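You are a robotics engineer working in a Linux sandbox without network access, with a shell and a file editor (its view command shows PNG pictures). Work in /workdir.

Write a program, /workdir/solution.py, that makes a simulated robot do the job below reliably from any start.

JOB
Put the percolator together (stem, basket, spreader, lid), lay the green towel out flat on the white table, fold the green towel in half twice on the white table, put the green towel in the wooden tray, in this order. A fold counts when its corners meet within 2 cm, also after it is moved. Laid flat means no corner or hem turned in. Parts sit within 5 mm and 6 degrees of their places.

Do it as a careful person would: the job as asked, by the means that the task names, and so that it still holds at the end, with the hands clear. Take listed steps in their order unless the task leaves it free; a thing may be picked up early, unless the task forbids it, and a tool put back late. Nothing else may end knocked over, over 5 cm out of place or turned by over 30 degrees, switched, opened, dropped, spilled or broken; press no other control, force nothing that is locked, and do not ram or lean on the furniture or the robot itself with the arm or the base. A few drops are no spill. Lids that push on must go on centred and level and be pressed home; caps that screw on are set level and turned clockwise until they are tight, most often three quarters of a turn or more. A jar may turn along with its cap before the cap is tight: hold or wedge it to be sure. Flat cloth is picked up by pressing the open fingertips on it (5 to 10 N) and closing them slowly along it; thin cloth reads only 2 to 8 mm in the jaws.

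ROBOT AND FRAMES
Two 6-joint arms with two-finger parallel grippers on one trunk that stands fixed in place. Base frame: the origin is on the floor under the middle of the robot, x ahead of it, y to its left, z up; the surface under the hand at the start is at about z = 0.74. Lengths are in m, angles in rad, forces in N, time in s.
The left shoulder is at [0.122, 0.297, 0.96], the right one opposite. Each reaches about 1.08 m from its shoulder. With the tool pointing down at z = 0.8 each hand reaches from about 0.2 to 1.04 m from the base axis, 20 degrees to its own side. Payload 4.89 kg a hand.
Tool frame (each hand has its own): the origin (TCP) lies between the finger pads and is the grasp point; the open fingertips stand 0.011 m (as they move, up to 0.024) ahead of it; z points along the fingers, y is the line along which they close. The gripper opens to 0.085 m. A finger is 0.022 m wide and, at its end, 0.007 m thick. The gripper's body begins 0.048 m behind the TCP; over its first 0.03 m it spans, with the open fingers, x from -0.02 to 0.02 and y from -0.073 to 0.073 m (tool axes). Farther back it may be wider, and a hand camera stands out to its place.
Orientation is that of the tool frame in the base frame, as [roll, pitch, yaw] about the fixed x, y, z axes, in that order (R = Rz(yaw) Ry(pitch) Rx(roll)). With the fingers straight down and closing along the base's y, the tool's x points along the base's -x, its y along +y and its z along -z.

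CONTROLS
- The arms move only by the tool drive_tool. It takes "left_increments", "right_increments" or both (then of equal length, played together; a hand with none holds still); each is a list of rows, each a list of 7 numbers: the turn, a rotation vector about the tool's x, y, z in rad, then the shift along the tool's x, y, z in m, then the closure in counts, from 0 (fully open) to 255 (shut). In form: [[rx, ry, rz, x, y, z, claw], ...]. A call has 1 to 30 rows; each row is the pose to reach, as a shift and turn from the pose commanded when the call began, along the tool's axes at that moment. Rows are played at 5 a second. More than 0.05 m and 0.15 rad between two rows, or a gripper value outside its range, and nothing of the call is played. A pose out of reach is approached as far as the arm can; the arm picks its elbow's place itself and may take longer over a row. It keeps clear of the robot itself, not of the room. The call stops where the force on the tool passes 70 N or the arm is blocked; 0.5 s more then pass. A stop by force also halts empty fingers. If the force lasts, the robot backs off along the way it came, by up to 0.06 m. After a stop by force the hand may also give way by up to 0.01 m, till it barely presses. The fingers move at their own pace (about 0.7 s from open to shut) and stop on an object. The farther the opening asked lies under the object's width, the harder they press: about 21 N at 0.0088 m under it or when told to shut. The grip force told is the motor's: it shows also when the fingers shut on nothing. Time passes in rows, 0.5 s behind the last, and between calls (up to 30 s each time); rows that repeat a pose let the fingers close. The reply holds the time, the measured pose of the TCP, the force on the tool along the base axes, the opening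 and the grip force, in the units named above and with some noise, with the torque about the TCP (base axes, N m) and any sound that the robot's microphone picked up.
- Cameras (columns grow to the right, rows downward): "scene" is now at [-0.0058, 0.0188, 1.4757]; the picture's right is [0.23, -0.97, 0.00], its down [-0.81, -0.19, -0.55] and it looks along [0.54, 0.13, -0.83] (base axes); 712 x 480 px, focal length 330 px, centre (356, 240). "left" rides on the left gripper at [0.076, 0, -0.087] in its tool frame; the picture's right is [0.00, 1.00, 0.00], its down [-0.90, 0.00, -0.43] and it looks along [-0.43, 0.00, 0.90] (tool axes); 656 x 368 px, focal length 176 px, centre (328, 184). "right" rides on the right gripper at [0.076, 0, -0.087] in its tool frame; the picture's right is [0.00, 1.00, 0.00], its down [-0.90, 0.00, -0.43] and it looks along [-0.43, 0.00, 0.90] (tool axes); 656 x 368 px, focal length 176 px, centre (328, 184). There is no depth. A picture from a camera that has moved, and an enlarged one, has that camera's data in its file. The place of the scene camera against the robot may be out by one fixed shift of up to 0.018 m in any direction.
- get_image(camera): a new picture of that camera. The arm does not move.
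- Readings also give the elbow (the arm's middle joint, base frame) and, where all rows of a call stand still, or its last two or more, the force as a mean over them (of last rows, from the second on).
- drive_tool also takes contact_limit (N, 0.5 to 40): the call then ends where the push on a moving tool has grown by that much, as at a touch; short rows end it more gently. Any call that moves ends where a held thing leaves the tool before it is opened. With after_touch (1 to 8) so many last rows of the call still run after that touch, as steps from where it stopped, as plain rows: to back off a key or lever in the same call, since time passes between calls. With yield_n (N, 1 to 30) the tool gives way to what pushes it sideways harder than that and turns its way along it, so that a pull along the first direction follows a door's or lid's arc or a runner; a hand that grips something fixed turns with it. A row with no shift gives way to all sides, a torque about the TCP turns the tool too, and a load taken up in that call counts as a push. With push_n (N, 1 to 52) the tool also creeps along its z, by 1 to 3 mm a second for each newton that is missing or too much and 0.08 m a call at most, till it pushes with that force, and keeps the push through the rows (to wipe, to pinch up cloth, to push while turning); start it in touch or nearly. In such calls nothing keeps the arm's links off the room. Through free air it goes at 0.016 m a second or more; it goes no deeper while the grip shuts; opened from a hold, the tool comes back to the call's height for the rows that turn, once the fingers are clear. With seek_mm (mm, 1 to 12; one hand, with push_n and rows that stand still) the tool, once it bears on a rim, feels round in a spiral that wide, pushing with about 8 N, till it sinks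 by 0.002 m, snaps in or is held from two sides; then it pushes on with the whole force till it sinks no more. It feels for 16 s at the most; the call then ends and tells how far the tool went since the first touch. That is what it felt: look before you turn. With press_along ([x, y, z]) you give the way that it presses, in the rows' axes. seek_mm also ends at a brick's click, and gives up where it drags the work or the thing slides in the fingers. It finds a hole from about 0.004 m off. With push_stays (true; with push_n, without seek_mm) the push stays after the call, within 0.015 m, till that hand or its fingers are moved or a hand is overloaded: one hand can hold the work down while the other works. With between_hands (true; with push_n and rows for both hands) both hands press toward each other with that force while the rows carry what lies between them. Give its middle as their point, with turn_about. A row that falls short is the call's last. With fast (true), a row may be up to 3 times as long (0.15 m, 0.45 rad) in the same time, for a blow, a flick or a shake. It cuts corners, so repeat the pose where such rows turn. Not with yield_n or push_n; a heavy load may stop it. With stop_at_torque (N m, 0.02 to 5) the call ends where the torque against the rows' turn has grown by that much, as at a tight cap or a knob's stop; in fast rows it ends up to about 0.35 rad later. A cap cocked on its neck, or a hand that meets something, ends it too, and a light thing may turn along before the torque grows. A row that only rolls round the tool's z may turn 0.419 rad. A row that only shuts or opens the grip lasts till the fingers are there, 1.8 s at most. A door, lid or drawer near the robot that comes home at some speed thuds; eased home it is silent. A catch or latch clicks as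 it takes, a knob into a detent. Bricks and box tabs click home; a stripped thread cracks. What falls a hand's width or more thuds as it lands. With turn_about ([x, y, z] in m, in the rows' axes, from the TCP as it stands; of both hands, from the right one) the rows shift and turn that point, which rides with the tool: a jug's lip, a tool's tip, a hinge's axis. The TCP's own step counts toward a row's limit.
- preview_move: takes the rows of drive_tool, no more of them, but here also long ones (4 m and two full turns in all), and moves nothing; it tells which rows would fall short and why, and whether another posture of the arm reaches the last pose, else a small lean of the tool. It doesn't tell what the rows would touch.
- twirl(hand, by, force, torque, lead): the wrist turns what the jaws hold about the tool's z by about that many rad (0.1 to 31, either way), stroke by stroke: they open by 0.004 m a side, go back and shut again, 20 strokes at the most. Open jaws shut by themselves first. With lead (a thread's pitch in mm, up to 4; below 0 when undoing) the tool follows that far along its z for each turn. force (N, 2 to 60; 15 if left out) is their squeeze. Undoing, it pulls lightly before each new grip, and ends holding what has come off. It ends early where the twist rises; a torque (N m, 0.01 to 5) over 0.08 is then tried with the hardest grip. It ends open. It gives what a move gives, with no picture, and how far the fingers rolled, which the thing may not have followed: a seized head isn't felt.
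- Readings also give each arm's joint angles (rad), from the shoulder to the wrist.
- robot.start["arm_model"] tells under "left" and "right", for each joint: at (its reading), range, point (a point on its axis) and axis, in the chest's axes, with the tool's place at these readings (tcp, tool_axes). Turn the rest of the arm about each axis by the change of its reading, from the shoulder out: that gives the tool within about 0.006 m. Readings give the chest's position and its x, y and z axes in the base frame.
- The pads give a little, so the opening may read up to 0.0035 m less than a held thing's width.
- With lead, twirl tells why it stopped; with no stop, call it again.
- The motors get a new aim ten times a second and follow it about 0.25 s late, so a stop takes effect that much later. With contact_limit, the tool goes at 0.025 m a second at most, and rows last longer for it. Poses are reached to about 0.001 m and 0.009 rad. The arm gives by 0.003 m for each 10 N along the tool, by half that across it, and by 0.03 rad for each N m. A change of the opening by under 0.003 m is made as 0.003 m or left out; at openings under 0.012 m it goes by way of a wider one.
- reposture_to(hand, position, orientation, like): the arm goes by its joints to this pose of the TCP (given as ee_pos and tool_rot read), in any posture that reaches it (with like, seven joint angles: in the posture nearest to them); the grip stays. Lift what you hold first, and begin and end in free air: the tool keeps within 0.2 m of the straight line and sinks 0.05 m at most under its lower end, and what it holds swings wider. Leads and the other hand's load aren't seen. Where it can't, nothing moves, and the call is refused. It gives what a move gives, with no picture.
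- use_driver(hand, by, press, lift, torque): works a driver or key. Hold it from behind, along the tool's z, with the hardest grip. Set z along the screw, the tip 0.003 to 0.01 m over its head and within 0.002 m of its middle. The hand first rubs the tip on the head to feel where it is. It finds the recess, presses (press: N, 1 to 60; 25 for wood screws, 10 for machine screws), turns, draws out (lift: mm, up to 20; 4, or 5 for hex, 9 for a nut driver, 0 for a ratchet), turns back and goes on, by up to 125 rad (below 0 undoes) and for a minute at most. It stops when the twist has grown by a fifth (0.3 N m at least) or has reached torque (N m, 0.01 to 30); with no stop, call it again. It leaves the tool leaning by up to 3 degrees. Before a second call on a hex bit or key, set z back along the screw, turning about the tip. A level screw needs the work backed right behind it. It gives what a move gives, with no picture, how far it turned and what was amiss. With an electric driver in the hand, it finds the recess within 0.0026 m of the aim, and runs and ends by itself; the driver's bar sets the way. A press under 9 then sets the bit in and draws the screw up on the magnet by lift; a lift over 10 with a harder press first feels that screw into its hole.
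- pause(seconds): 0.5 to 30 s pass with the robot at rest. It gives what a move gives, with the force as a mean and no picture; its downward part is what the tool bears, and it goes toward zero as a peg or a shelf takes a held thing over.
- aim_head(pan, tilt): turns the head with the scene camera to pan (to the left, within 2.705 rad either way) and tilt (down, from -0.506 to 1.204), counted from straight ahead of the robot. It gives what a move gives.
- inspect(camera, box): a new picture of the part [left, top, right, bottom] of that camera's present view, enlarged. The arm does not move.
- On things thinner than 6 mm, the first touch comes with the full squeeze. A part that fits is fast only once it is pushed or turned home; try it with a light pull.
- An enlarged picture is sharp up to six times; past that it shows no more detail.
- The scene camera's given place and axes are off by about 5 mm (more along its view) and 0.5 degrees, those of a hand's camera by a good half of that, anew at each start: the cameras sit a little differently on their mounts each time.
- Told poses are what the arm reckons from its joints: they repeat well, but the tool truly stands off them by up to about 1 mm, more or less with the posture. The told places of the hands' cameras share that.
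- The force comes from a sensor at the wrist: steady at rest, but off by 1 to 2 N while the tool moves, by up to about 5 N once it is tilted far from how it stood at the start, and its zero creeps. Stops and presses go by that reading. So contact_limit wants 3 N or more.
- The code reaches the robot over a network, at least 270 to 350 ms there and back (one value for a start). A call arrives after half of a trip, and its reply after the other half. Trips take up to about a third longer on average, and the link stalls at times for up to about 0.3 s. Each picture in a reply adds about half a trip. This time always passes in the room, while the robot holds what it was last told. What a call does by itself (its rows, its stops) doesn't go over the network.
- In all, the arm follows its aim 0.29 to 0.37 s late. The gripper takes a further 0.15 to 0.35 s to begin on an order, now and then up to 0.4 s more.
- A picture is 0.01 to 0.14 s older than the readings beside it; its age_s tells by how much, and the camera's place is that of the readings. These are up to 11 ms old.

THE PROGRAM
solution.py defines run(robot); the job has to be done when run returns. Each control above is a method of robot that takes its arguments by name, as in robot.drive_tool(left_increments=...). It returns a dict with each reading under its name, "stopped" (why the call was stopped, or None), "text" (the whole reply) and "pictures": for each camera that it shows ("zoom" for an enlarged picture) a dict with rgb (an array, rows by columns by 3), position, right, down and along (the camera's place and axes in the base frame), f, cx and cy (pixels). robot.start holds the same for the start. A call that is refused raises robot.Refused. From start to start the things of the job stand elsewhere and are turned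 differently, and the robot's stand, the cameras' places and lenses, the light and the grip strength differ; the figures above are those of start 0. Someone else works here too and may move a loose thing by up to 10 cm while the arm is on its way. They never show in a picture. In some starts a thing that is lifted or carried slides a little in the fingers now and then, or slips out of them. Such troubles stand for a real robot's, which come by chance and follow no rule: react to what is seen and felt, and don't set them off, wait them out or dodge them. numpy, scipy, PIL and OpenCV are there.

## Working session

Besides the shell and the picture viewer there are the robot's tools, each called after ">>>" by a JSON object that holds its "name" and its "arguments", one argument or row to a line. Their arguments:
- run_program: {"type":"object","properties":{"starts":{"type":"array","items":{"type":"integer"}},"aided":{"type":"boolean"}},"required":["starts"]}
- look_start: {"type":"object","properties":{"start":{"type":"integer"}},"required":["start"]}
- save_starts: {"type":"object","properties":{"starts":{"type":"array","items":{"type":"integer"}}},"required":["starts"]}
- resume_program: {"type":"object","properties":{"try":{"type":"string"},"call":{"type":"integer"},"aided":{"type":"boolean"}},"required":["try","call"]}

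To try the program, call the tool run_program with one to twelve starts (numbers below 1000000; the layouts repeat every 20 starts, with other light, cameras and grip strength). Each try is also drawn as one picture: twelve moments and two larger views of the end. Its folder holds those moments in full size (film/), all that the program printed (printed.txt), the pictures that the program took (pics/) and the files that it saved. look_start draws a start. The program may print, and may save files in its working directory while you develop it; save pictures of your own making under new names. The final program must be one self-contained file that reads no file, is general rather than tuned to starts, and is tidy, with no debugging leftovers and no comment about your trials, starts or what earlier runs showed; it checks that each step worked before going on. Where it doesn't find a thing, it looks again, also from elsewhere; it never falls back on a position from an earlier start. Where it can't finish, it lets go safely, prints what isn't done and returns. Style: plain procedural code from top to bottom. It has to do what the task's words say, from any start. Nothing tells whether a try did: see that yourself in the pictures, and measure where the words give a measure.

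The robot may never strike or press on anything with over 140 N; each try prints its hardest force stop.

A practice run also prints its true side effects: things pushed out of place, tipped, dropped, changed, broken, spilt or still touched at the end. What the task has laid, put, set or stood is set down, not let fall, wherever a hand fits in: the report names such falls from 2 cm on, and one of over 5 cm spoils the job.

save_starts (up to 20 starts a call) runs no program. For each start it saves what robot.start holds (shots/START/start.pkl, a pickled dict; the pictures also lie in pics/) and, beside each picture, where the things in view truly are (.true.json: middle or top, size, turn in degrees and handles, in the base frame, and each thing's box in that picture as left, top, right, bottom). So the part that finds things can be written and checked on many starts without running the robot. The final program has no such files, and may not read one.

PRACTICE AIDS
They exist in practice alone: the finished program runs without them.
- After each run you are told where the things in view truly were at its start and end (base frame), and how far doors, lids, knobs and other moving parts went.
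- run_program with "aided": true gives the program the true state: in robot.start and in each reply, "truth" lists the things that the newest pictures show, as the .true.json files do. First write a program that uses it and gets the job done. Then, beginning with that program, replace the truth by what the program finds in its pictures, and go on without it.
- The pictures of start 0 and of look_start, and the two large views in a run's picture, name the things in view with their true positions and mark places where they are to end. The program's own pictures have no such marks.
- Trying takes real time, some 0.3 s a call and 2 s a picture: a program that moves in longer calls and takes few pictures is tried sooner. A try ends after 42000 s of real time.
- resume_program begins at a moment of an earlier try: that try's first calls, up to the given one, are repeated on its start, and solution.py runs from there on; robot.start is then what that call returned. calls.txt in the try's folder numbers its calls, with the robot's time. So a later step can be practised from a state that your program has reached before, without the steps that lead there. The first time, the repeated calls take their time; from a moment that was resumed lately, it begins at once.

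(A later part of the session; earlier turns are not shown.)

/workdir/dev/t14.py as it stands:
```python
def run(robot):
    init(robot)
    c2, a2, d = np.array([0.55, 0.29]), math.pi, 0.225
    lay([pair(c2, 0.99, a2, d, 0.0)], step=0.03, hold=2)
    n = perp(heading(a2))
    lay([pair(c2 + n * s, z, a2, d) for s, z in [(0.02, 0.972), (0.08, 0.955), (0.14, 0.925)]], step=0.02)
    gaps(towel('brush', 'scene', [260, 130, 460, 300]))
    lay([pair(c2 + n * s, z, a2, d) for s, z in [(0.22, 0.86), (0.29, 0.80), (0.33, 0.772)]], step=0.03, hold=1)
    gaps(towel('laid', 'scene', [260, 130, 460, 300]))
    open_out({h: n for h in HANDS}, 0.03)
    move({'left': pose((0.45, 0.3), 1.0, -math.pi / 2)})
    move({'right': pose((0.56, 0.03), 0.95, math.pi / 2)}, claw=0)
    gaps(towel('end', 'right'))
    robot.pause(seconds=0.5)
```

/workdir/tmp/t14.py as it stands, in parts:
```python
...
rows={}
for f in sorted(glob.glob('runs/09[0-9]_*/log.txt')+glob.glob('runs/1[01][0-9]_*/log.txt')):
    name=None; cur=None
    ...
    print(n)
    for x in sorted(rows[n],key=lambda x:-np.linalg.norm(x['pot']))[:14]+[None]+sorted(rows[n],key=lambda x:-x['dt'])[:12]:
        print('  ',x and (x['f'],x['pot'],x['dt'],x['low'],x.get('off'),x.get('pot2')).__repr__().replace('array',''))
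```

>>> {"name": "run_program", "arguments": {
  "starts": [148,180,220,198,164,154],
  "aided": true
}}

```text
start 148: the program ran to its end; ended at 240 s after 116 calls; force stops 0; side effects: none; picture: runs/116_start148/film.png
truly, at the start (base frame, m): pump stem middle [0.787, 0.689, 0.811], turned 74.0 degrees; coffee basket middle [0.643, 0.685, 0.769], turned 94.0 degrees; spreader disc middle [0.496, 0.708, 0.757], turned -25.0 degrees; percolator lid middle [0.466, 0.507, 0.767], turned -52.0 degrees; green towel middle [0.691, 0.305, 0.757], its own corners [[0.668, 0.431, 0.741], [0.603, 0.334, 0.741], [0.771, 0.244, 0.741], [0.737, 0.423, 0.741]], 31% lying open; white table top [0.825, 0.195, 0.74], turned -90.0 degrees; linen tray top [0.609, -0.187, 0.745], turned -79.0 degrees; percolator pot middle [0.696, 0.535, 0.814], turned -90.0 degrees; draining board middle [0.625, 0.595, 0.744], turned -90.0 degrees; wooden tray middle [0.609, -0.187, 0.754], turned -79.0 degrees
truly, at the end (base frame, m): pump stem middle [0.685, 0.533, 0.815], turned 75.0 degrees; coffee basket middle [0.684, 0.533, 0.833], turned 92.0 degrees; spreader disc middle [0.685, 0.532, 0.861], turned -25.0 degrees; percolator lid middle [0.685, 0.535, 0.89], turned -51.0 degrees; green towel middle [0.691, 0.305, 0.757], its own corners [[0.668, 0.431, 0.741], [0.603, 0.334, 0.741], [0.771, 0.244, 0.741], [0.737, 0.423, 0.741]], 31% lying open; white table top [0.825, 0.195, 0.74], turned -90.0 degrees; linen tray top [0.609, -0.187, 0.745], turned -79.0 degrees; percolator pot middle [0.696, 0.535, 0.814], turned -90.0 degrees; draining board middle [0.625, 0.595, 0.744], turned -90.0 degrees; wooden tray middle [0.609, -0.187, 0.754], turned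 -79.0 degrees
assembled

start 180: the program ran to its end; ended at 230 s after 116 calls; force stops 0; side effects: none; picture: runs/116_start180/film.png
truly, at the start (base frame, m): pump stem middle [0.611, 0.65, 0.811], turned 152.0 degrees; coffee basket middle [0.445, 0.648, 0.769], turned 88.0 degrees; spreader disc middle [0.333, 0.6, 0.757], turned -102.0 degrees; percolator lid middle [0.339, 0.403, 0.765], turned -118.0 degrees; green towel middle [0.541, 0.255, 0.757], its own corners [[0.518, 0.381, 0.741], [0.453, 0.284, 0.741], [0.621, 0.194, 0.741], [0.587, 0.373, 0.741]], 31% lying open; white table top [0.675, 0.145, 0.74], turned -90.0 degrees; linen tray top [0.554, -0.25, 0.745], turned -73.0 degrees; wooden tray middle [0.554, -0.25, 0.754], turned -73.0 degrees
truly, at the end (base frame, m): pump stem middle [0.535, 0.485, 0.815], turned 151.0 degrees; coffee basket middle [0.535, 0.485, 0.833], turned 89.0 degrees; spreader disc middle [0.535, 0.484, 0.861], turned -102.0 degrees; percolator lid middle [0.535, 0.485, 0.89], turned -118.0 degrees; green towel middle [0.541, 0.255, 0.757], its own corners [[0.518, 0.381, 0.741], [0.453, 0.284, 0.741], [0.621, 0.194, 0.741], [0.587, 0.373, 0.741]], 31% lying open; white table top [0.675, 0.145, 0.74], turned -90.0 degrees; linen tray top [0.554, -0.25, 0.745], turned -73.0 degrees; percolator pot middle [0.546, 0.485, 0.814], turned -90.0 degrees; draining board middle [0.475, 0.545, 0.744], turned -90.0 degrees; wooden tray middle [0.554, -0.25, 0.754], turned -73.0 degrees
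assembled

start 220: the program ran to its end; ended at 270 s after 137 calls; force stops 0; side effects: none; picture: runs/116_start220/film.png
truly, at the start (base frame, m): pump stem middle [0.611, 0.65, 0.811], turned 152.0 degrees; coffee basket middle [0.445, 0.648, 0.769], turned 88.0 degrees; spreader disc middle [0.333, 0.6, 0.757], turned -102.0 degrees; percolator lid middle [0.339, 0.403, 0.765], turned -118.0 degrees; green towel middle [0.541, 0.255, 0.757], its own corners [[0.518, 0.381, 0.741], [0.453, 0.284, 0.741], [0.621, 0.194, 0.741], [0.587, 0.373, 0.741]], 31% lying open; white table top [0.675, 0.145, 0.74], turned -90.0 degrees; linen tray top [0.554, -0.25, 0.745], turned -73.0 degrees; percolator pot middle [0.546, 0.485, 0.814], turned -90.0 degrees; draining board middle [0.475, 0.545, 0.744], turned -90.0 degrees
truly, at the end (base frame, m): pump stem middle [0.534, 0.484, 0.815], turned 151.0 degrees; coffee basket middle [0.534, 0.484, 0.833], turned 89.0 degrees; spreader disc middle [0.534, 0.483, 0.861], turned -102.0 degrees; percolator lid middle [0.535, 0.485, 0.89], turned -113.0 degrees; green towel middle [0.541, 0.255, 0.757], its own corners [[0.518, 0.381, 0.741], [0.453, 0.284, 0.741], [0.621, 0.194, 0.741], [0.587, 0.373, 0.741]], 31% lying open; white table top [0.675, 0.145, 0.74], turned -90.0 degrees; linen tray top [0.554, -0.25, 0.745], turned -73.0 degrees; percolator pot middle [0.546, 0.485, 0.814], turned -90.0 degrees; draining board middle [0.475, 0.545, 0.744], turned -90.0 degrees; wooden tray middle [0.554, -0.25, 0.754], turned -73.0 degrees
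assembled

start 198: the program ran to its end; ended at 229 s after 116 calls; force stops 0; side effects: none; picture: runs/116_start198/film.png
truly, at the start (base frame, m): pump stem middle [0.687, 0.534, 0.809], turned 48.0 degrees; coffee basket middle [0.543, 0.45, 0.769], turned 179.0 degrees; spreader disc middle [0.424, 0.511, 0.757], turned -7.0 degrees; percolator lid middle [0.395, 0.353, 0.767], turned 2.0 degrees; green towel middle [0.591, 0.105, 0.757], its own corners [[0.568, 0.231, 0.741], [0.503, 0.134, 0.741], [0.671, 0.044, 0.741], [0.637, 0.223, 0.741]], 31% lying open; white table top [0.725, -0.005, 0.74], turned -90.0 degrees; linen tray top [0.627, -0.396, 0.745], turned -75.0 degrees; percolator pot middle [0.596, 0.335, 0.814], turned -90.0 degrees; draining board middle [0.525, 0.395, 0.744], turned -90.0 degrees
truly, at the end (base frame, m): pump stem middle [0.583, 0.335, 0.815], turned 48.0 degrees; coffee basket middle [0.582, 0.335, 0.833], turned 180.0 degrees; spreader disc middle [0.582, 0.335, 0.861], turned 0.0 degrees; percolator lid middle [0.585, 0.335, 0.89], turned 2.0 degrees; green towel middle [0.591, 0.105, 0.757], its own corners [[0.568, 0.231, 0.741], [0.503, 0.134, 0.741], [0.671, 0.044, 0.741], [0.637, 0.223, 0.741]], 31% lying open; white table top [0.725, -0.005, 0.74], turned -90.0 degrees; linen tray top [0.627, -0.396, 0.745], turned -75.0 degrees; percolator pot middle [0.596, 0.335, 0.814], turned -90.0 degrees; draining board middle [0.525, 0.395, 0.744], turned -90.0 degrees; wooden tray middle [0.627, -0.396, 0.754], turned -75.0 degrees
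assembled

start 164: the program ran to its end; ended at 241 s after 117 calls; force stops 0; side effects: none; picture: runs/116_start164/film.png
truly, at the start (base frame, m): pump stem middle [0.718, 0.541, 0.811], turned 51.0 degrees; coffee basket middle [0.571, 0.498, 0.769], turned 19.0 degrees; spreader disc middle [0.436, 0.52, 0.757], turned -17.0 degrees; percolator lid middle [0.458, 0.327, 0.767], turned -175.0 degrees; green towel middle [0.641, 0.155, 0.757], its own corners [[0.618, 0.281, 0.741], [0.553, 0.184, 0.741], [0.721, 0.094, 0.741], [0.687, 0.273, 0.741]], 31% lying open; white table top [0.775, 0.045, 0.74], turned -90.0 degrees; linen tray top [0.597, -0.373, 0.745], turned -79.0 degrees; percolator pot middle [0.646, 0.385, 0.814], turned -90.0 degrees; draining board middle [0.575, 0.445, 0.744], turned -90.0 degrees
truly, at the end (base frame, m): pump stem middle [0.634, 0.384, 0.815], turned 50.0 degrees; coffee basket middle [0.634, 0.383, 0.833], turned 18.0 degrees; spreader disc middle [0.634, 0.383, 0.861], turned -13.0 degrees; percolator lid middle [0.635, 0.386, 0.89], turned -175.0 degrees; green towel middle [0.641, 0.155, 0.757], its own corners [[0.618, 0.281, 0.741], [0.553, 0.184, 0.741], [0.721, 0.094, 0.741], [0.687, 0.273, 0.741]], 31% lying open; white table top [0.775, 0.045, 0.74], turned -90.0 degrees; linen tray top [0.597, -0.373, 0.745], turned -79.0 degrees; percolator pot middle [0.645, 0.385, 0.814], turned -90.0 degrees; draining board middle [0.575, 0.445, 0.744], turned -90.0 degrees; wooden tray middle [0.597, -0.373, 0.754], turned -79.0 degrees
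assembled

start 154: the program ran to its end; ended at 233 s after 118 calls; force stops 0; side effects: none; picture: runs/116_start154/film.png
truly, at the start (base frame, m): pump stem middle [0.691, 0.512, 0.811], turned 75.0 degrees; coffee basket middle [0.517, 0.494, 0.769], turned 77.0 degrees; spreader disc middle [0.401, 0.433, 0.757], turned -105.0 degrees; percolator lid middle [0.39, 0.297, 0.767], turned -80.0 degrees; green towel middle [0.591, 0.105, 0.757], its own corners [[0.568, 0.231, 0.741], [0.503, 0.134, 0.741], [0.671, 0.044, 0.741], [0.637, 0.223, 0.741]], 31% lying open; white table top [0.725, -0.005, 0.74], turned -90.0 degrees; linen tray top [0.588, -0.411, 0.745], turned -77.0 degrees; percolator pot middle [0.596, 0.335, 0.814], turned -90.0 degrees; draining board middle [0.525, 0.395, 0.744], turned -90.0 degrees; wooden tray middle [0.588, -0.411, 0.754], turned -77.0 degrees
truly, at the end (base frame, m): pump stem middle [0.585, 0.336, 0.815], turned 75.0 degrees; coffee basket middle [0.584, 0.336, 0.833], turned 77.0 degrees; spreader disc middle [0.585, 0.336, 0.861], turned -105.0 degrees; percolator lid middle [0.585, 0.335, 0.89], turned -80.0 degrees; green towel middle [0.591, 0.105, 0.757], its own corners [[0.568, 0.231, 0.741], [0.503, 0.134, 0.741], [0.671, 0.044, 0.741], [0.637, 0.223, 0.741]], 31% lying open; white table top [0.725, -0.005, 0.74], turned -90.0 degrees; linen tray top [0.588, -0.411, 0.745], turned -77.0 degrees; percolator pot middle [0.596, 0.335, 0.814], turned -90.0 degrees; draining board middle [0.525, 0.395, 0.744], turned -90.0 degrees; wooden tray middle [0.588, -0.411, 0.754], turned -77.0 degrees
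assembled
```

```bash
cd /workdir; sed "s#glob.glob('runs/09\[0-9\]_\*/log.txt')+glob.glob('runs/1\[01\]\[0-9\]_\*/log.txt')#glob.glob('runs/116_*/log.txt')#; s/\[:14\]+\[None\]+sorted(rows\[n\],key=lambda x:-x\['dt'\])\[:12\]//" tmp/t14.py > tmp/t15.py; python3 tmp/t15.py; for s in 148 164; do grep -A6 'before the grip spreader' runs/116_start$s/log.txt | cut -c1-60,150-230; done; COLS=6 PX=266 python3 dev/replay.py 113_258 0.56 | cut -c1-170
```

```text
stem 6 dt hist [0 0 0 6 0 0] pot mean [-0.  -0.2] sd [0.1 0.1] calls [0 0 0 0 6]
   pot2 [0.  0.3] [0.1 0.2]
   off pct [1.5 2.1 2.2]
basket 6 dt hist [0 0 5 1 0 0] pot mean [0.2 0.2] sd [0.1 0.1] calls [0 0 0 0 6]
   pot2 [-0.2 -0. ] [0.1 0.2]
   off pct [1.8 2.3 2.5]
spreader 6 dt hist [0 5 0 1 0 0] pot mean [-0.  -0.1] sd [0.1 0.1] calls [0 0 5 1]
   pot2 [-0.2  0.2] [0.2 0.2]
   off pct [2.  2.6 2.7]
lid 6 dt hist [0 5 0 1 0 0] pot mean [0.1 0.1] sd [0.2 0.2] calls [0 0 0 6]
   pot2 [0.1 1.4] [0.7 0.8]
   off pct [0.3 1.  1.3]
spreader
   ('116_start164', ([-0.3,  0. ]), 11, ([-0.9, -1.2,  0.6]), ([-0.8, -1.7, -0.5]), ([ 0.2, -0.1]))
   ('116_start148', ([ 0.1, -0.2]), 7, ([-0.5, -1.7,  0.9]), ([-0.5, -2.7,  0.1]), ([-0.1,  0.1]))
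   ('116_start154', ([-0.1, -0.2]), 7, ([-0.4,  1.3,  1.3]), ([-0.2,  0.7,  0.5]), ([-0. ,  0.3]))
   ('116_start198', ([ 0.1, -0.2]), 7, ([-2.3, -0.6, -0.1]), ([-2.5,  0.2,  0.2]), ([-0.4,  0.4]))
   ('116_start180', ([ 0.1, -0.1]), 7, ([-0.5, -0.9,  0.1]), ([-0.4, -0.6, -0.2]), ([-0.5, -0.1]))
   ('116_start220', ([-0.1, -0.1]), 7, ([-1. , -1.2,  0.7]), ([-1.2, -1.8, -0.3]), ([-0.2,  0.3]))
lid
   ('116_start164', ([ 0.3, -0.1]), 12, ([-0.2,  1.3, -1.2]), ([-0.9,  1. ,  0.8]), ([-1.1,  2.6]))
   ('116_start220', ([0.1, 0.3]), 7, ([-0. , -0.4,  0.9]), ([-0.2, -0.1,  0.9]), ([0.1, 1.4]))
   ('116_start198', ([0. , 0.3]), 8, ([-0.4, -0.6,  0.6]), ([-0.5, -0.4,  1.1]), ([-0.3,  1.2]))
   ('116_start154', ([0.2, 0.2]), 8, ([-0.2, -0.5,  1. ]), ([-0.2, -0.2,  1.3]), ([ 1.2, -0. ]))
   ('116_start148', ([-0. , -0.2]), 8, ([-0.5,  0.1,  1. ]), ([0. , 0.2, 0.7]), ([0.1, 1.6]))
   ('116_start180', ([-0.2, -0. ]), 7, ([-0.2, -0.2,  0.8]), ([0.1, 0.1, 1. ]), ([0.8, 1.4]))
 83  173/176   before the grip spreader #30 [0.496  0.7078 0
 89  186/189   in hand #31 [-0.0006  0.0009 -0.0001 -0.0025 
 91  193/199   stopped: stopped in row 19 (left hand): the fs line, as far along as t (0.007 0.001 (0.200 -0.200 1.500))
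 91  193/199   lowered to [-0.0005 -0.0017  0.0009] (0.200 -
 96  200/208   seated spreader #32 [ 0.6846  0.5318  0.8531 
 96  200/208     offset [-0.0005 -0.0027  0.0001] hub 0.569 
 96  200/208 DONE spreader
 83  169/169   before the grip spreader #30 [0.4355 0.5202 0
 89  182/183   in hand #31 [-0.0006  0.0009  0.0003  0.0021 
 91  187/189   stopped: stopped in row 9 (left hand): the fo line, as far along as th (0.028 0.003 (-0.200 0.100 -0.400))
 92  193/197   stopped: stopped in row 25 (left hand): the fs line, as far along as t (0.007 0.003 (0.100 0.500 0.700))
 92  193/197   lowered to [-0.0009 -0.0012  0.0006] (0.100 0
 97  200/206   seated spreader #32 [0.6339 0.3838 0.8525 0.0
 97  200/206     offset [-0.0008 -0.0017 -0.0005] hub 0.686 
LOOK 173 376.7 spread 0.28
  pack #0 [209. 200. 174. 212.] fill 0.981
LOOK 223 526.5 spread 0.75
  near hem 0.832 [ 0.5342 -0.1426] [0.5566 0.1386]
LOOK 294 718.5 spread 0.37
  pack #0 [140. 466. 135. 257.] fill 0.866
LOOK 297 724.1 spread 0.35
  pack #0 [142. 461. 127. 249.] fill 0.856
LOOK 377 951.4 spread 0.56
  near hem 0.620 [ 0.5745 -0.1249] [0.5234 0.1355]
LOOK 425 1104.4 spread 0.83
  near hem 0.934 [ 0.4982 -0.1128] [0.541  0.1717]
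LOOK 464 1224.0 spread 0.92
  near hem 0.928 [ 0.5308 -0.1623] [0.5185 0.1297]
  sheet c0:555 z-740 b0.06 h0.20 s20 | c0:976 z-740 b0.59 h0.36 s33 | c0:979 z-740 b0.05 h0.06 s 5 | c0:532 z-740 b0.04 h0.11 s11 | None None
LOOK 484 1276.0 spread 0.92
  near hem 0.943 [ 0.5737 -0.1858] [0.5772 0.1059]
  sheet c0:603 z-740 b0.06 h0.11 s16 | c0:1033 z-740 b0.37 h0.19 s21 | c0:1033 z-740 b0.06 h0.07 s 4 | c0:584 z-740 b0.02 h0.12 s11 | None None
LOOK 509 1337.8 spread 0.53
LOOK 515 1356.0 spread 0.46
  pack #0 [293. 290. 225. 225.] fill 0.974
LOOK 524 1381.5 spread 0.46
  pack #0 [293. 292. 224. 225.] fill 0.970
LOOK 535 1406.2 spread 0.47
  pack #0 [299. 294. 223. 225.] fill 0.980
LOOK 559 1477.2 spread 0.26
  pack #0 [225. 223. 164. 176.] fill 0.928
LOOK 567 1495.1 spread 0.23
  pack #0 [226. 226. 148. 152.] fill 0.952
LOOK 573 1510.5 spread 0.24
  pack #0 [226. 224. 154. 146.] fill 0.962
LOOK 588 1561.1 spread 0.23
  pack #0 [225. 229. 151. 143.] fill 0.943
LOOK 629 1670.9 spread 0.23
  pack #0 [197. 199. 122. 197.] fill 1.016
LOOK 632 1675.7 spread 0.23
  pack #0 [175. 197. 125. 203.] fill 1.043
LOOK 679 1831.6 spread 0.77
  near hem 0.925 [ 0.5441 -0.0691] [0.5972 0.2123]
LOOK 691 1862.1 spread 0.81
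  near hem 0.915 [ 0.5336 -0.1442] [0.5267 0.1453]
LOOK 730 1984.6 spread 0.91
  near hem 0.940 [ 0.5384 -0.1549] [0.5193 0.1368]
  sheet c0:562 z-740 b0.84 h0.44 s23 | c0:986 z-740 b0.04 h0.30 s23 | c0:962 z-740 b0.08 h0.08 s26 | c0:536 z-740 b0.01 h0.20 s15 | None None
LOOK 749 2030.0 spread 0.91
  near hem 0.924 [ 0.504  -0.1955] [0.4741 0.0961]
  sheet c0:541 z-740 b0.87 h0.51 s21 | c0:956 z-740 b0.04 h0.11 s20 | c0:928 z-740 b0.04 h0.03 s 9 | c0:481 z-740 b0.00 h0.25 s14 | None None
LOOK 786 2141.8 spread 0.92
  near hem 0.926 [ 0.5482 -0.1511] [0.5459 0.1372]
  sheet c0:568 z-740 b0.12 h0.17 s20 | c0:998 z-740 b0.65 h0.27 s14 | c0:1003 z-740 b0.00 h0.07 s14 | c0:563 z-740 b0.43 h0.21 s24 | None None
LOOK 803 2178.4 spread 0.92
  near hem 0.920 [ 0.5112 -0.1216] [0.514  0.1701]
  sheet c0:526 z-740 b0.13 h0.17 s19 | c0:960 z-740 b0.41 h0.16 s11 | c0:977 z-740 b0.01 h0.09 s11 | c0:541 z-740 b0.49 h0.25 s19 | None None
LOOK 827 2247.1 spread 0.52
  pack #0 [295. 294. 258. 258.] fill 0.937
LOOK 834 2268.0 spread 0.46
  pack #0 [293. 291. 221. 226.] fill 0.983
LOOK 842 2283.6 spread 0.46
  pack #0 [295. 293. 223. 224.] fill 0.977
LOOK 852 2313.3 spread 0.47
  pack #0 [299. 292. 223. 226.] fill 0.979
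LOOK 877 0 spread 0.26
  pack #0 [226. 224. 145. 175.] fill 0.993
LOOK 885 0 spread 0.23
  pack #0 [226. 224. 146. 144.] fill 0.976
LOOK 891 0 spread 0.23
  pack #0 [225. 227. 149. 147.] fill 0.969
LOOK 905 0 spread 0.23
  pack #0 [226. 232. 144. 144.] fill 0.954
```

View /workdir/tmp/a.png

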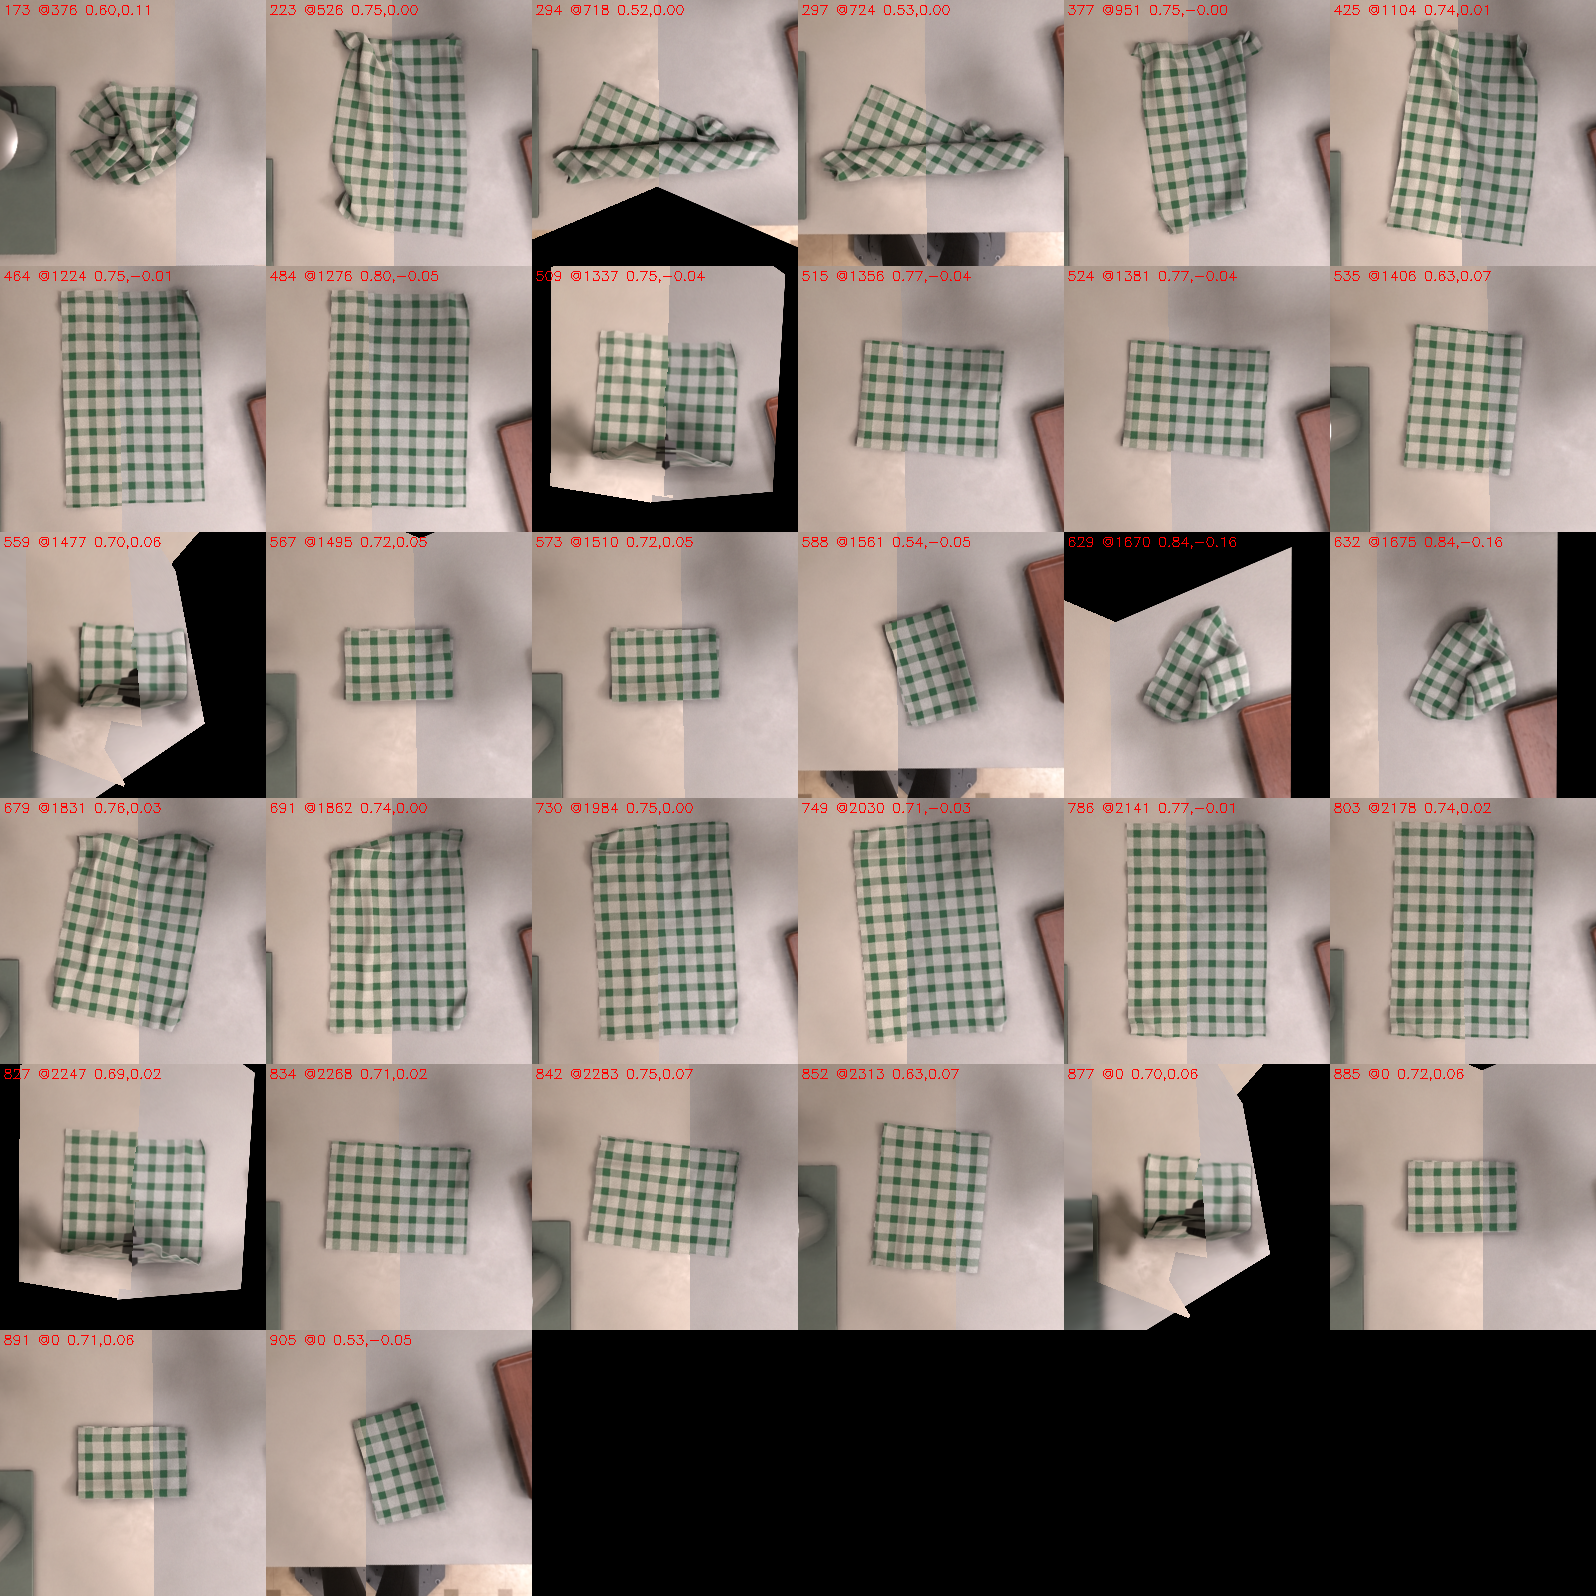

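```bash
cd /workdir && cat src/g_fold.py; cd runs/113_start258/pics; python3 /workdir/dev/mont.py /workdir/tmp/b.png 3 0.8 $(ls 59*_zoom.png 6[01]*_zoom.png 62[0-8]_zoom.png 2>/dev/null); cd /workdir;  COLS=7 PX=228 python3 dev/replay.py 113_250 0.56 | grep -v "near hem\|LOOK" | sed 's/c0:[0-9]* z-740//g' | cut -c1-120
```

```text
# ---------------------------------------------------------------- folding the towel
# A pack is the rectangle that the folded towel covers. Its spine is the newest fold, and runs along its longer side.

def find_pack(cloth, facing):
    """The pack whose spine faces about this way. Its 'corners' run counter-clockwise, the spine's ends first; 'most' is the most that it measures."""
    middle, sides, angle = cv2.minAreaRect(cloth['points'].astype(np.float32))
    turn = facing + QUARTER + wrap(2 * (math.radians(angle) + QUARTER * (sides[0] > sides[1]) - facing)) / 2
    local, corners = (cloth['points'] - middle) @ np.array([heading(turn), perp(heading(turn))]).T, []
    for signs in CORNERS:
        a, b = (local * signs).T
        corners.append(placed(signs * [a[b > b.max() - 0.06].max(), b[a > a.max() - 0.06].max()], np.array([*middle, turn])))
    sides = np.roll(corners, -1, 0) - corners
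    lengths = np.linalg.norm(sides, axis=1).reshape(2, 2)
    dbg_pack(corners, lengths, cloth['spread'])
    return {'at': np.mean(corners, 0), 'turn': bearing(sides[0] - sides[2]), 'size': lengths.mean(0), 'most': lengths.max(0), 'corners': np.array(corners), 'cloth': cloth}


def look_at_pack(near, facing, layers):
    return find_pack(look_at_towel(near, 0.002 * layers), facing)


def smooth_pack(near, facing, layers):
    """Strokes the corners that a fold has laid on each other. Gives the pack as it then lies."""
    pack = look_at_pack(near, facing, layers)
    for i in (2, 3)[layers > 2:]:
        smooth(pack['corners'], i, layers)
    return look_at_pack(pack['at'], facing, layers)


def top_falls_short(pack):
    """How far the quartered towel's top corner lies inside the others, by where its stripes lay on the flat towel."""
    step = (first_stripes(pack, 3) - S['stripes'] + 0.01) % PERIOD - 0.01
    dbg('  step', step)
    return np.linalg.norm(np.maximum(step, 0))


def is_folded(pack, size):
    """Whether the layers lie on each other: then they cover a rectangle of this size and no more, and the top one falls no way short."""
    most = size + [0.014, 0.01 if size is HALVED else 0.005]
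    fits = np.all(pack['most'] < most) and np.all(pack['size'] > size - 0.02) and pack['cloth']['spread'] * LONG * SHORT > 0.8 * np.prod(pack['size'])
    return fits and (size is HALVED or top_falls_short(pack) < 0.013)


def fold_arc(starts, ends):
    """The poses that carry a held edge from these points over to those."""
    u = unit(sum(ends.values()) - sum(starts.values()))
    return [{h: easy_edge_pose(h, starts[h] + s * (ends[h] - starts[h]), 0.014 + height * apart(ends[h], starts[h]), u, lean) for h in HANDS}
            for s, height, lean in ((0, 0.02, 0.25), (0.19, 0.21, 0.25), (0.425, 0.43, 0.15), (0.555, 0.455, 0.1), (0.76, 0.3, 0), (0.92, 0.12, -0.15), (1, 0, -0.25))]


def landing(size, far, turn, starts):
    """Looks at the far edge, whose middle lies near this point. Gives the points where hands that held the taut near edge at the
    starts must lay it down to meet that one, or None."""
    u = heading(turn)
    cloth = dye_map([picture(h, np.append(far - 0.07 * u + SIDE[h] * 0.3 * size[1] * perp(u), TABLE), 0.15) for h in HANDS])
    far, u, along, fit = find_end(cloth, size, far, turn, int((0.5 * size[0] - 0.039) / CELL))
    u = unit(u)
    to_far = {h: (far - xy) @ perp(along) / (u @ perp(along)) for h, xy in starts.items()}
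    dbg('  far end #%d' % S['n'], far, bearing(u), bearing(along) - QUARTER, fit, list(to_far.values()), [(xy - far) @ perp(u) for xy in starts.values()])
    dbg_towel('    truth')
    aside = (far - sum(starts.values()) / 2) @ perp(u) - 0.004
    return {h: xy + (2 * to_far[h] - size[0] + 0.001) * u + aside * perp(u) for h, xy in starts.items()} if fit > 0.6 else None


def first_fold(sheet):
    """Draws the flat towel nearer by its near hem and lays that on the far one. True if the hem got there."""
    u, S['stripes'] = heading(sheet['turn']), first_stripes(sheet, 2)
    if not take_hem(sheet, 'right'):
        return False
    aside = (present_hold(HANDS, 0)['middle'] - sheet['at']) @ perp(u)
    starts = {h: tip(h)[:2] - DRAG * u - aside * perp(u) for h in HANDS}
    raised = follow(fold_arc(starts, {h: xy + 0.39 * u for h, xy in starts.items()})[:3], step=0.02, hold=2) and has_cloth(*HANDS)
    ends = raised and landing(FLAT, sheet['corners'][1:3].mean(0) - DRAG * u, sheet['turn'], starts)
    if not (ends and follow(fold_arc(starts, ends)[3:], step=0.02, hold=1) and has_cloth(*HANDS)):
        return False
    dbg_snap('right', 'down')
    let_slip(u)
    return True


def spine_taking(end, along):
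    """For a spine that faces right: the left hand's pose for pinching this end of it, and the steps by which the right one takes it farther along."""
    n = np.sign(along[0]) * perp(along)
    first, held = [pointing(end + s * along + 0.01 * n, 0.009, bearing(-n), lean * n) for s, lean in ((0.03, 0), (0.052, -0.4))]
    return first, tracing('right', end + 0.057 * along, 0.07 * along, n, held, (0.022, 0.002, 0.014, 0.055))


def take_spine(cloth, end, along):
    """Gets a spine flat between the right hand's pads. True if it is held."""
    first, steps = spine_taking(end, along)
    if not (bring({'left': shifted(first, 0.08 * UP), 'right': waiting('right', steps)}) and still_there('left', cloth, first[:2])):
        return False
    pinch('left', first, 0.04, 7, TABLE + 0.008, along)
    dbg_snap('right', 'pinched')
    held = has_cloth('left') and trace('right', steps) and shut_on_edge(steps)
    move({'left': shifted(first, 0.017 * along)})
    open_out({'left': -along}, 0.045)
    move({'left': shifted(here('left'), [0, 0.08, 0.04])})
    dbg_snap('right', 'shut')
    if not held:
        slip_off('right')
    return held


def running_back(pack):
    """The pose in which the left hand pins the halved towel's spine, and the one in which the right hand holds its near end."""
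    end, u = pack['corners'][0], heading(pack['turn'])
    return pointing(end + 0.22 * u + 0.025 * perp(u), 0.004, pack['turn'] - QUARTER, -0.4 * perp(u)), edge_pose(-1, end + 0.022 * u + 0.021 * perp(u), 0.009, perp(u))


def turning_over(corners, grip):
    """With the right hand at the spine's near end: the steps by which the left one traces both layers of the near edge to its other end,
    and the poses in which they turn the near half over onto the far one."""
    near_end, far_end, far, near = corners
    u, v, far_v = unit(far + far_end - near - near_end), unit(near - near_end), unit(far - far_end)
    held = grip[:2] + SHUT * axes(grip)[:2, 2] - near_end
    along = tracing('left', near_end + (held @ v) * v, near - near_end - (held @ v + 0.025) * v, -perp(v), grip, (0.03, 0.033, held @ u + 0.015, 0.083))
    ends = {'left': far - 0.024 * u - 0.0285 * far_v, 'right': far_end - (held @ u) * u + (held @ v) * far_v}
    return along, [{'left': pointing(ends['left'] - to_go * u, height, bearing(u) - QUARTER, (0.82 - 1.2 * t) * u),
                    'right': pointing(ends['right'] - to_go * u, height, bearing(u) + np.pi * (1 - t), 0.8 * perp(u))}
                   for t, to_go, height in ((0.2, 0.2, 0.06), (0.42, 0.142, 0.115), (0.55, 0.11, 0.125), (0.75, 0.06, 0.086), (0.92, 0.02, 0.043), (1, 0, 0.015))]


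def room_to_turn_over(pack):
    first, steps = spine_taking(pack['corners'][0], heading(pack['turn']))
    pin, grip = running_back(pack)
    along, over = turning_over(pack['corners'], grip)
    off = {h: shifted(q, [*(-0.04 * unit(q[4:])), 0.015]) for h, q in over[-1].items()}
    return min(room('left', first), room('left', pin), room_for(steps[::3] + along[::3]), margin(over[2]), margin(off), room_round(pack['corners']))


def turning_spot():
    """The place and turn of the halved towel that leave the arms most room for the second fold."""
    spots = np.mgrid[0.6:0.69:0.015, -0.02:0.11:0.02, -0.3:0.11:0.1].reshape(3, -1).T + [0, S['middle'][1], 0]
    return max(spots, key=lambda spot: room_to_turn_over(lying(HALVED, spot)))


def turn_over(pack):
    """With the halved towel's spine in the right hand, gets both ends of its near edge and lays them on the far ones. True if they got there."""
    pin, grip = running_back(pack)
    over_pin = [shifted(pin, [0, 0.05, 0.1]), shifted(pin, 0.015 * UP)]
    move({'left': over_pin + [shifted(pin, 0.005 * UP), pin]}, width=0.0, step=0.03)
    play_steps([{'right': (jaws_over(q, width), width)} for q, width in ((here('right'), 0.016), (grip, 0.016), (grip, 0.0))])
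    move({'left': over_pin[::-1]})
    move({'left': camera_over('left', pack['at'] + [0, 0.03], 1.02, -QUARTER, room_beside)}, width=0.085)
    cloth = dye_map([picture('left', np.append(pack['at'], TABLE), 0.17)], TABLE + 0.004)
    cloth['points'] = cloth['points'][(inset(pack, cloth['points']) > -0.035) & (np.linalg.norm(cloth['points'] - pack['corners'][0], axis=1) > 0.1)]
    if len(cloth['points']) < 1500 or not has_cloth('right'):
        return False
    _, far_end, far, near = find_pack(cloth, pack['turn'] - QUARTER)['corners']
    along, over = turning_over([near + far_end - far, far_end, far, near], grip)
    if not (move({'left': waiting('left', along)}) and trace('left', along) and shut_on_edge(along)):
        return False
    starts = {h: tip(h)[:2] for h in HANDS}
    ends = follow(over[:2], step=0.02, hold=2) and landing(HALVED, (far + far_end) / 2, pack['turn'], starts)
    if not ends:
        return False
    u = heading(pack['turn'])
    more = {h: ((ends[h] - q[:2] - SHUT * axes(q)[:2, 2]) @ u + 0.0015) * u for h, q in over[-1].items()}
    dbg('  more', more, 'held', starts['right'] - (near + far_end - far))
    return follow([{h: shifted(q, more[h]) for h, q in key.items()} for key in over[2:]], step=0.02, hold=1) and has_cloth(*HANDS)


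def second_fold(pack):
    """Turns the near half of the halved towel over onto the far one. Gives the new pack, or None."""
    for _ in range(5):
        if not is_folded(pack, HALVED):
            break
        dbg('TURN OVER', room_to_turn_over(pack), pack['at'], pack['turn'])
        if abs(pack['turn']) > 0.7 or room_to_turn_over(pack) < 0.004:
            spot = turning_spot()
            pack = shift(pack, spot[:2], pack['turn'] + wrap(spot[2] - pack['turn']), 0.03) or pack
        elif take_spine(pack['cloth'], pack['corners'][0], unit(pack['corners'][1] - pack['corners'][0])):
            turned = turn_over(pack)
            dbg_snap('left', 'down')
            for h in HANDS:
                slip_off(h)
            if turned:
                pack = smooth_pack(pack['at'], pack['turn'] + np.pi, 4)
                return pack if is_folded(pack, QUARTERED) else None
        pack = look_at_pack(pack['at'], pack['turn'] - QUARTER, 2)
    return None


# ---------------------------------------------------------------- putting the towel in the tray

def look_at_tray():
    """Finds the tray anew, and gives the dye map of what lies in and round it."""
    for z in (1.06, 1.2):
        park('left')
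        bring({'right': camera_over('right', S['tray']['at'] - [0.03, 0], z, 0, room_beside)})
        pic = picture('right', np.append(S['tray']['at'], TABLE), z - 0.82)
        maps = mosaic([pic], S['tray']['at'], (0.7, 0.7), 0.003, TRAY_RIM)
        tray = find_rectangle(maps, TRAY_SIZE, S['tray']['turn'] + np.radians(np.arange(-30, 31, 2)), maps['tint'] < -0.1)
        dbg('  tray', tray['score'], tray['at'] - S['tray']['at'], tray['turn'] - S['tray']['turn'])
        if tray['score'] > 0.4:
            S['tray'] = tray
            return dye_map([pic], TABLE + 0.012)
    raise Unfinished('the tray was not found again')


def swivel(pack, to, turn):
    """Slides and turns the folded towel under one hand's open fingers, as far as that hand reaches."""
    stops = between(np.array([[*pack['at'], pack['turn']], [*to, pack['turn'] + turn]]))
    bring({h: parking(h) for h in HANDS})
    paths = [[{h: pose(stop[:2], TABLE + fingertips(0.085) + 0.005, stop[2] + yaw)} for stop in stops] for h in HANDS for yaw in QUARTER * np.arange(-7, 8, 2)]
    rooms = [np.minimum.accumulate([margin(key) for key in path]) for path in paths]
    path, least = max(zip(paths, rooms), key=lambda t: ((t[1] > 0.003).sum(), t[1][-1]))
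    dbg('  swivel', path[0], (least > 0.003).sum(), len(path))
    push_along(path[:max(2, (least > 0.003).sum())], 0.085)


def room_to_carry(middle, way):
    corners = lying(QUARTERED, np.append(middle, way + QUARTER))['corners']
    first, steps = spine_taking(corners[1], -perp(heading(way)))
    return min(room('left', first), room_for(steps[::3]), room_round(corners))


def carry_to_tray(entry, inward):
    """Draws the towel by its spine over the tray's long rim, from this point and this way. True if it was laid down in there."""
    spine = tip('right')[:2]
    stops = [(spine + 0.1 * (entry - spine), 0.022, bearing(-here('right')[4:])), (entry, 0.04, inward)]
    stops += [(S['tray']['at'] - s * heading(inward), height, inward) for s, height in ((0.16, 0.055), (0.1, 0.06), (0.05, 0.052), (0.0, 0.036), (-0.042, 0.032))]
    arrived = move({'right': [edge_pose(1, xy, height, -heading(way)) for xy, height, way in stops]}, step=0.02, turn=0.1) and has_cloth('right')
    dbg_snap('right', 'in')
    slip_off('right')
    return arrived


def put_away(pack):
    """Puts the folded towel in the tray. True once it is seen to lie in there, still folded."""
    look_at_tray()
    for _ in range(5):
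        inward = wrap(2 * S['tray']['turn']) / 2 - QUARTER
        entry = S['tray']['at'] - 0.19 * heading(inward)
        way = max(inward + np.arange(-0.6, 0.61, 0.1), key=lambda w: min(0.03, room_to_carry(entry - 0.164 * heading(w), w)) - 0.02 * abs(w - inward))
        spot, turn = entry - 0.164 * heading(way), wrap(way + QUARTER - pack['turn'])
        dbg('CARRY', spot, way, inward, room_to_carry(spot, way))
        if abs(turn) > 0.15 or apart(spot, pack['at']) > 0.025:
            swivel(pack, spot, turn)
        elif take_spine(pack['cloth'], pack['corners'][1], -heading(pack['turn'])) and carry_to_tray(entry, inward):
            cloth = look_at_tray()
            return len(cloth['points']) > 500 and is_folded(find_pack(cloth, inward), QUARTERED) and inset(S['tray'], cloth['points']).min() > 0.005
        pack = look_at_pack(spot, way, 4)
        if not is_folded(pack, QUARTERED):
            break
    return False


def fetch_from_tray():
    """Takes the towel out of the tray, if it lies in there, and draws it out on the table."""
    for _ in range(4):
        points = look_at_tray()['points']
        points = points[inset(S['tray'], points) > 0.05]
        if len(points) < 300:
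            return
        q = pose(points[np.linalg.norm(points - points.mean(0), axis=1).argmin()], TABLE + 0.12)
        if bring({'right': q}):
            pinch('right', q, 0.055, 8, TABLE + 0.012)
            trail_out('right', bearing(S['middle'] - q[:2]))
            put_down()
  pack #0 [210. 231. 177. 184.] fill 0.979
  sheet  b0.06 h0.04 s16 |  b0.00 h0.05 s 7 |  b0.02 h0.09 s11 |  b0.11 h0.19 s10 | None None
  sheet  b0.04 h0.03 s16 |  b0.02 h0.05 s 7 |  b0.02 h0.07 s 8 |  b0.07 h0.16 s 9 | None None
  pack #0 [292. 294. 225. 222.] fill 0.974
  pack #0 [292. 294. 222. 222.] fill 0.981
  pack #0 [296. 294. 224. 224.] fill 0.977
  pack #0 [222. 222. 171. 159.] fill 0.946
  pack #0 [230. 230. 144. 150.] fill 0.933
  pack #0 [231. 229. 146. 148.] fill 0.940
  pack #0 [228. 230. 143. 148.] fill 0.948
  pack #0 [247. 207. 157. 172.] fill 0.983
  pack #0 [244. 196. 152. 174.] fill 0.984
  sheet  b0.19 h0.10 s12 |  b0.00 h0.04 s13 |  b0.04 h0.06 s 8 |  b0.08 h0.10 s11 | None None
  sheet  b0.18 h0.10 s10 |  b0.00 h0.03 s10 |  b0.04 h0.07 s 7 |  b0.06 h0.10 s10 | None None
  pack #0 [296. 293. 226. 222.] fill 0.977
  pack #0 [299. 295. 225. 223.] fill 0.975
  pack #0 [298. 292. 226. 226.] fill 0.987
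  pack #0 [226. 228. 151. 149.] fill 0.950
  pack #0 [225. 227. 152. 149.] fill 0.952
  pack #0 [226. 226. 148. 150.] fill 0.952
```

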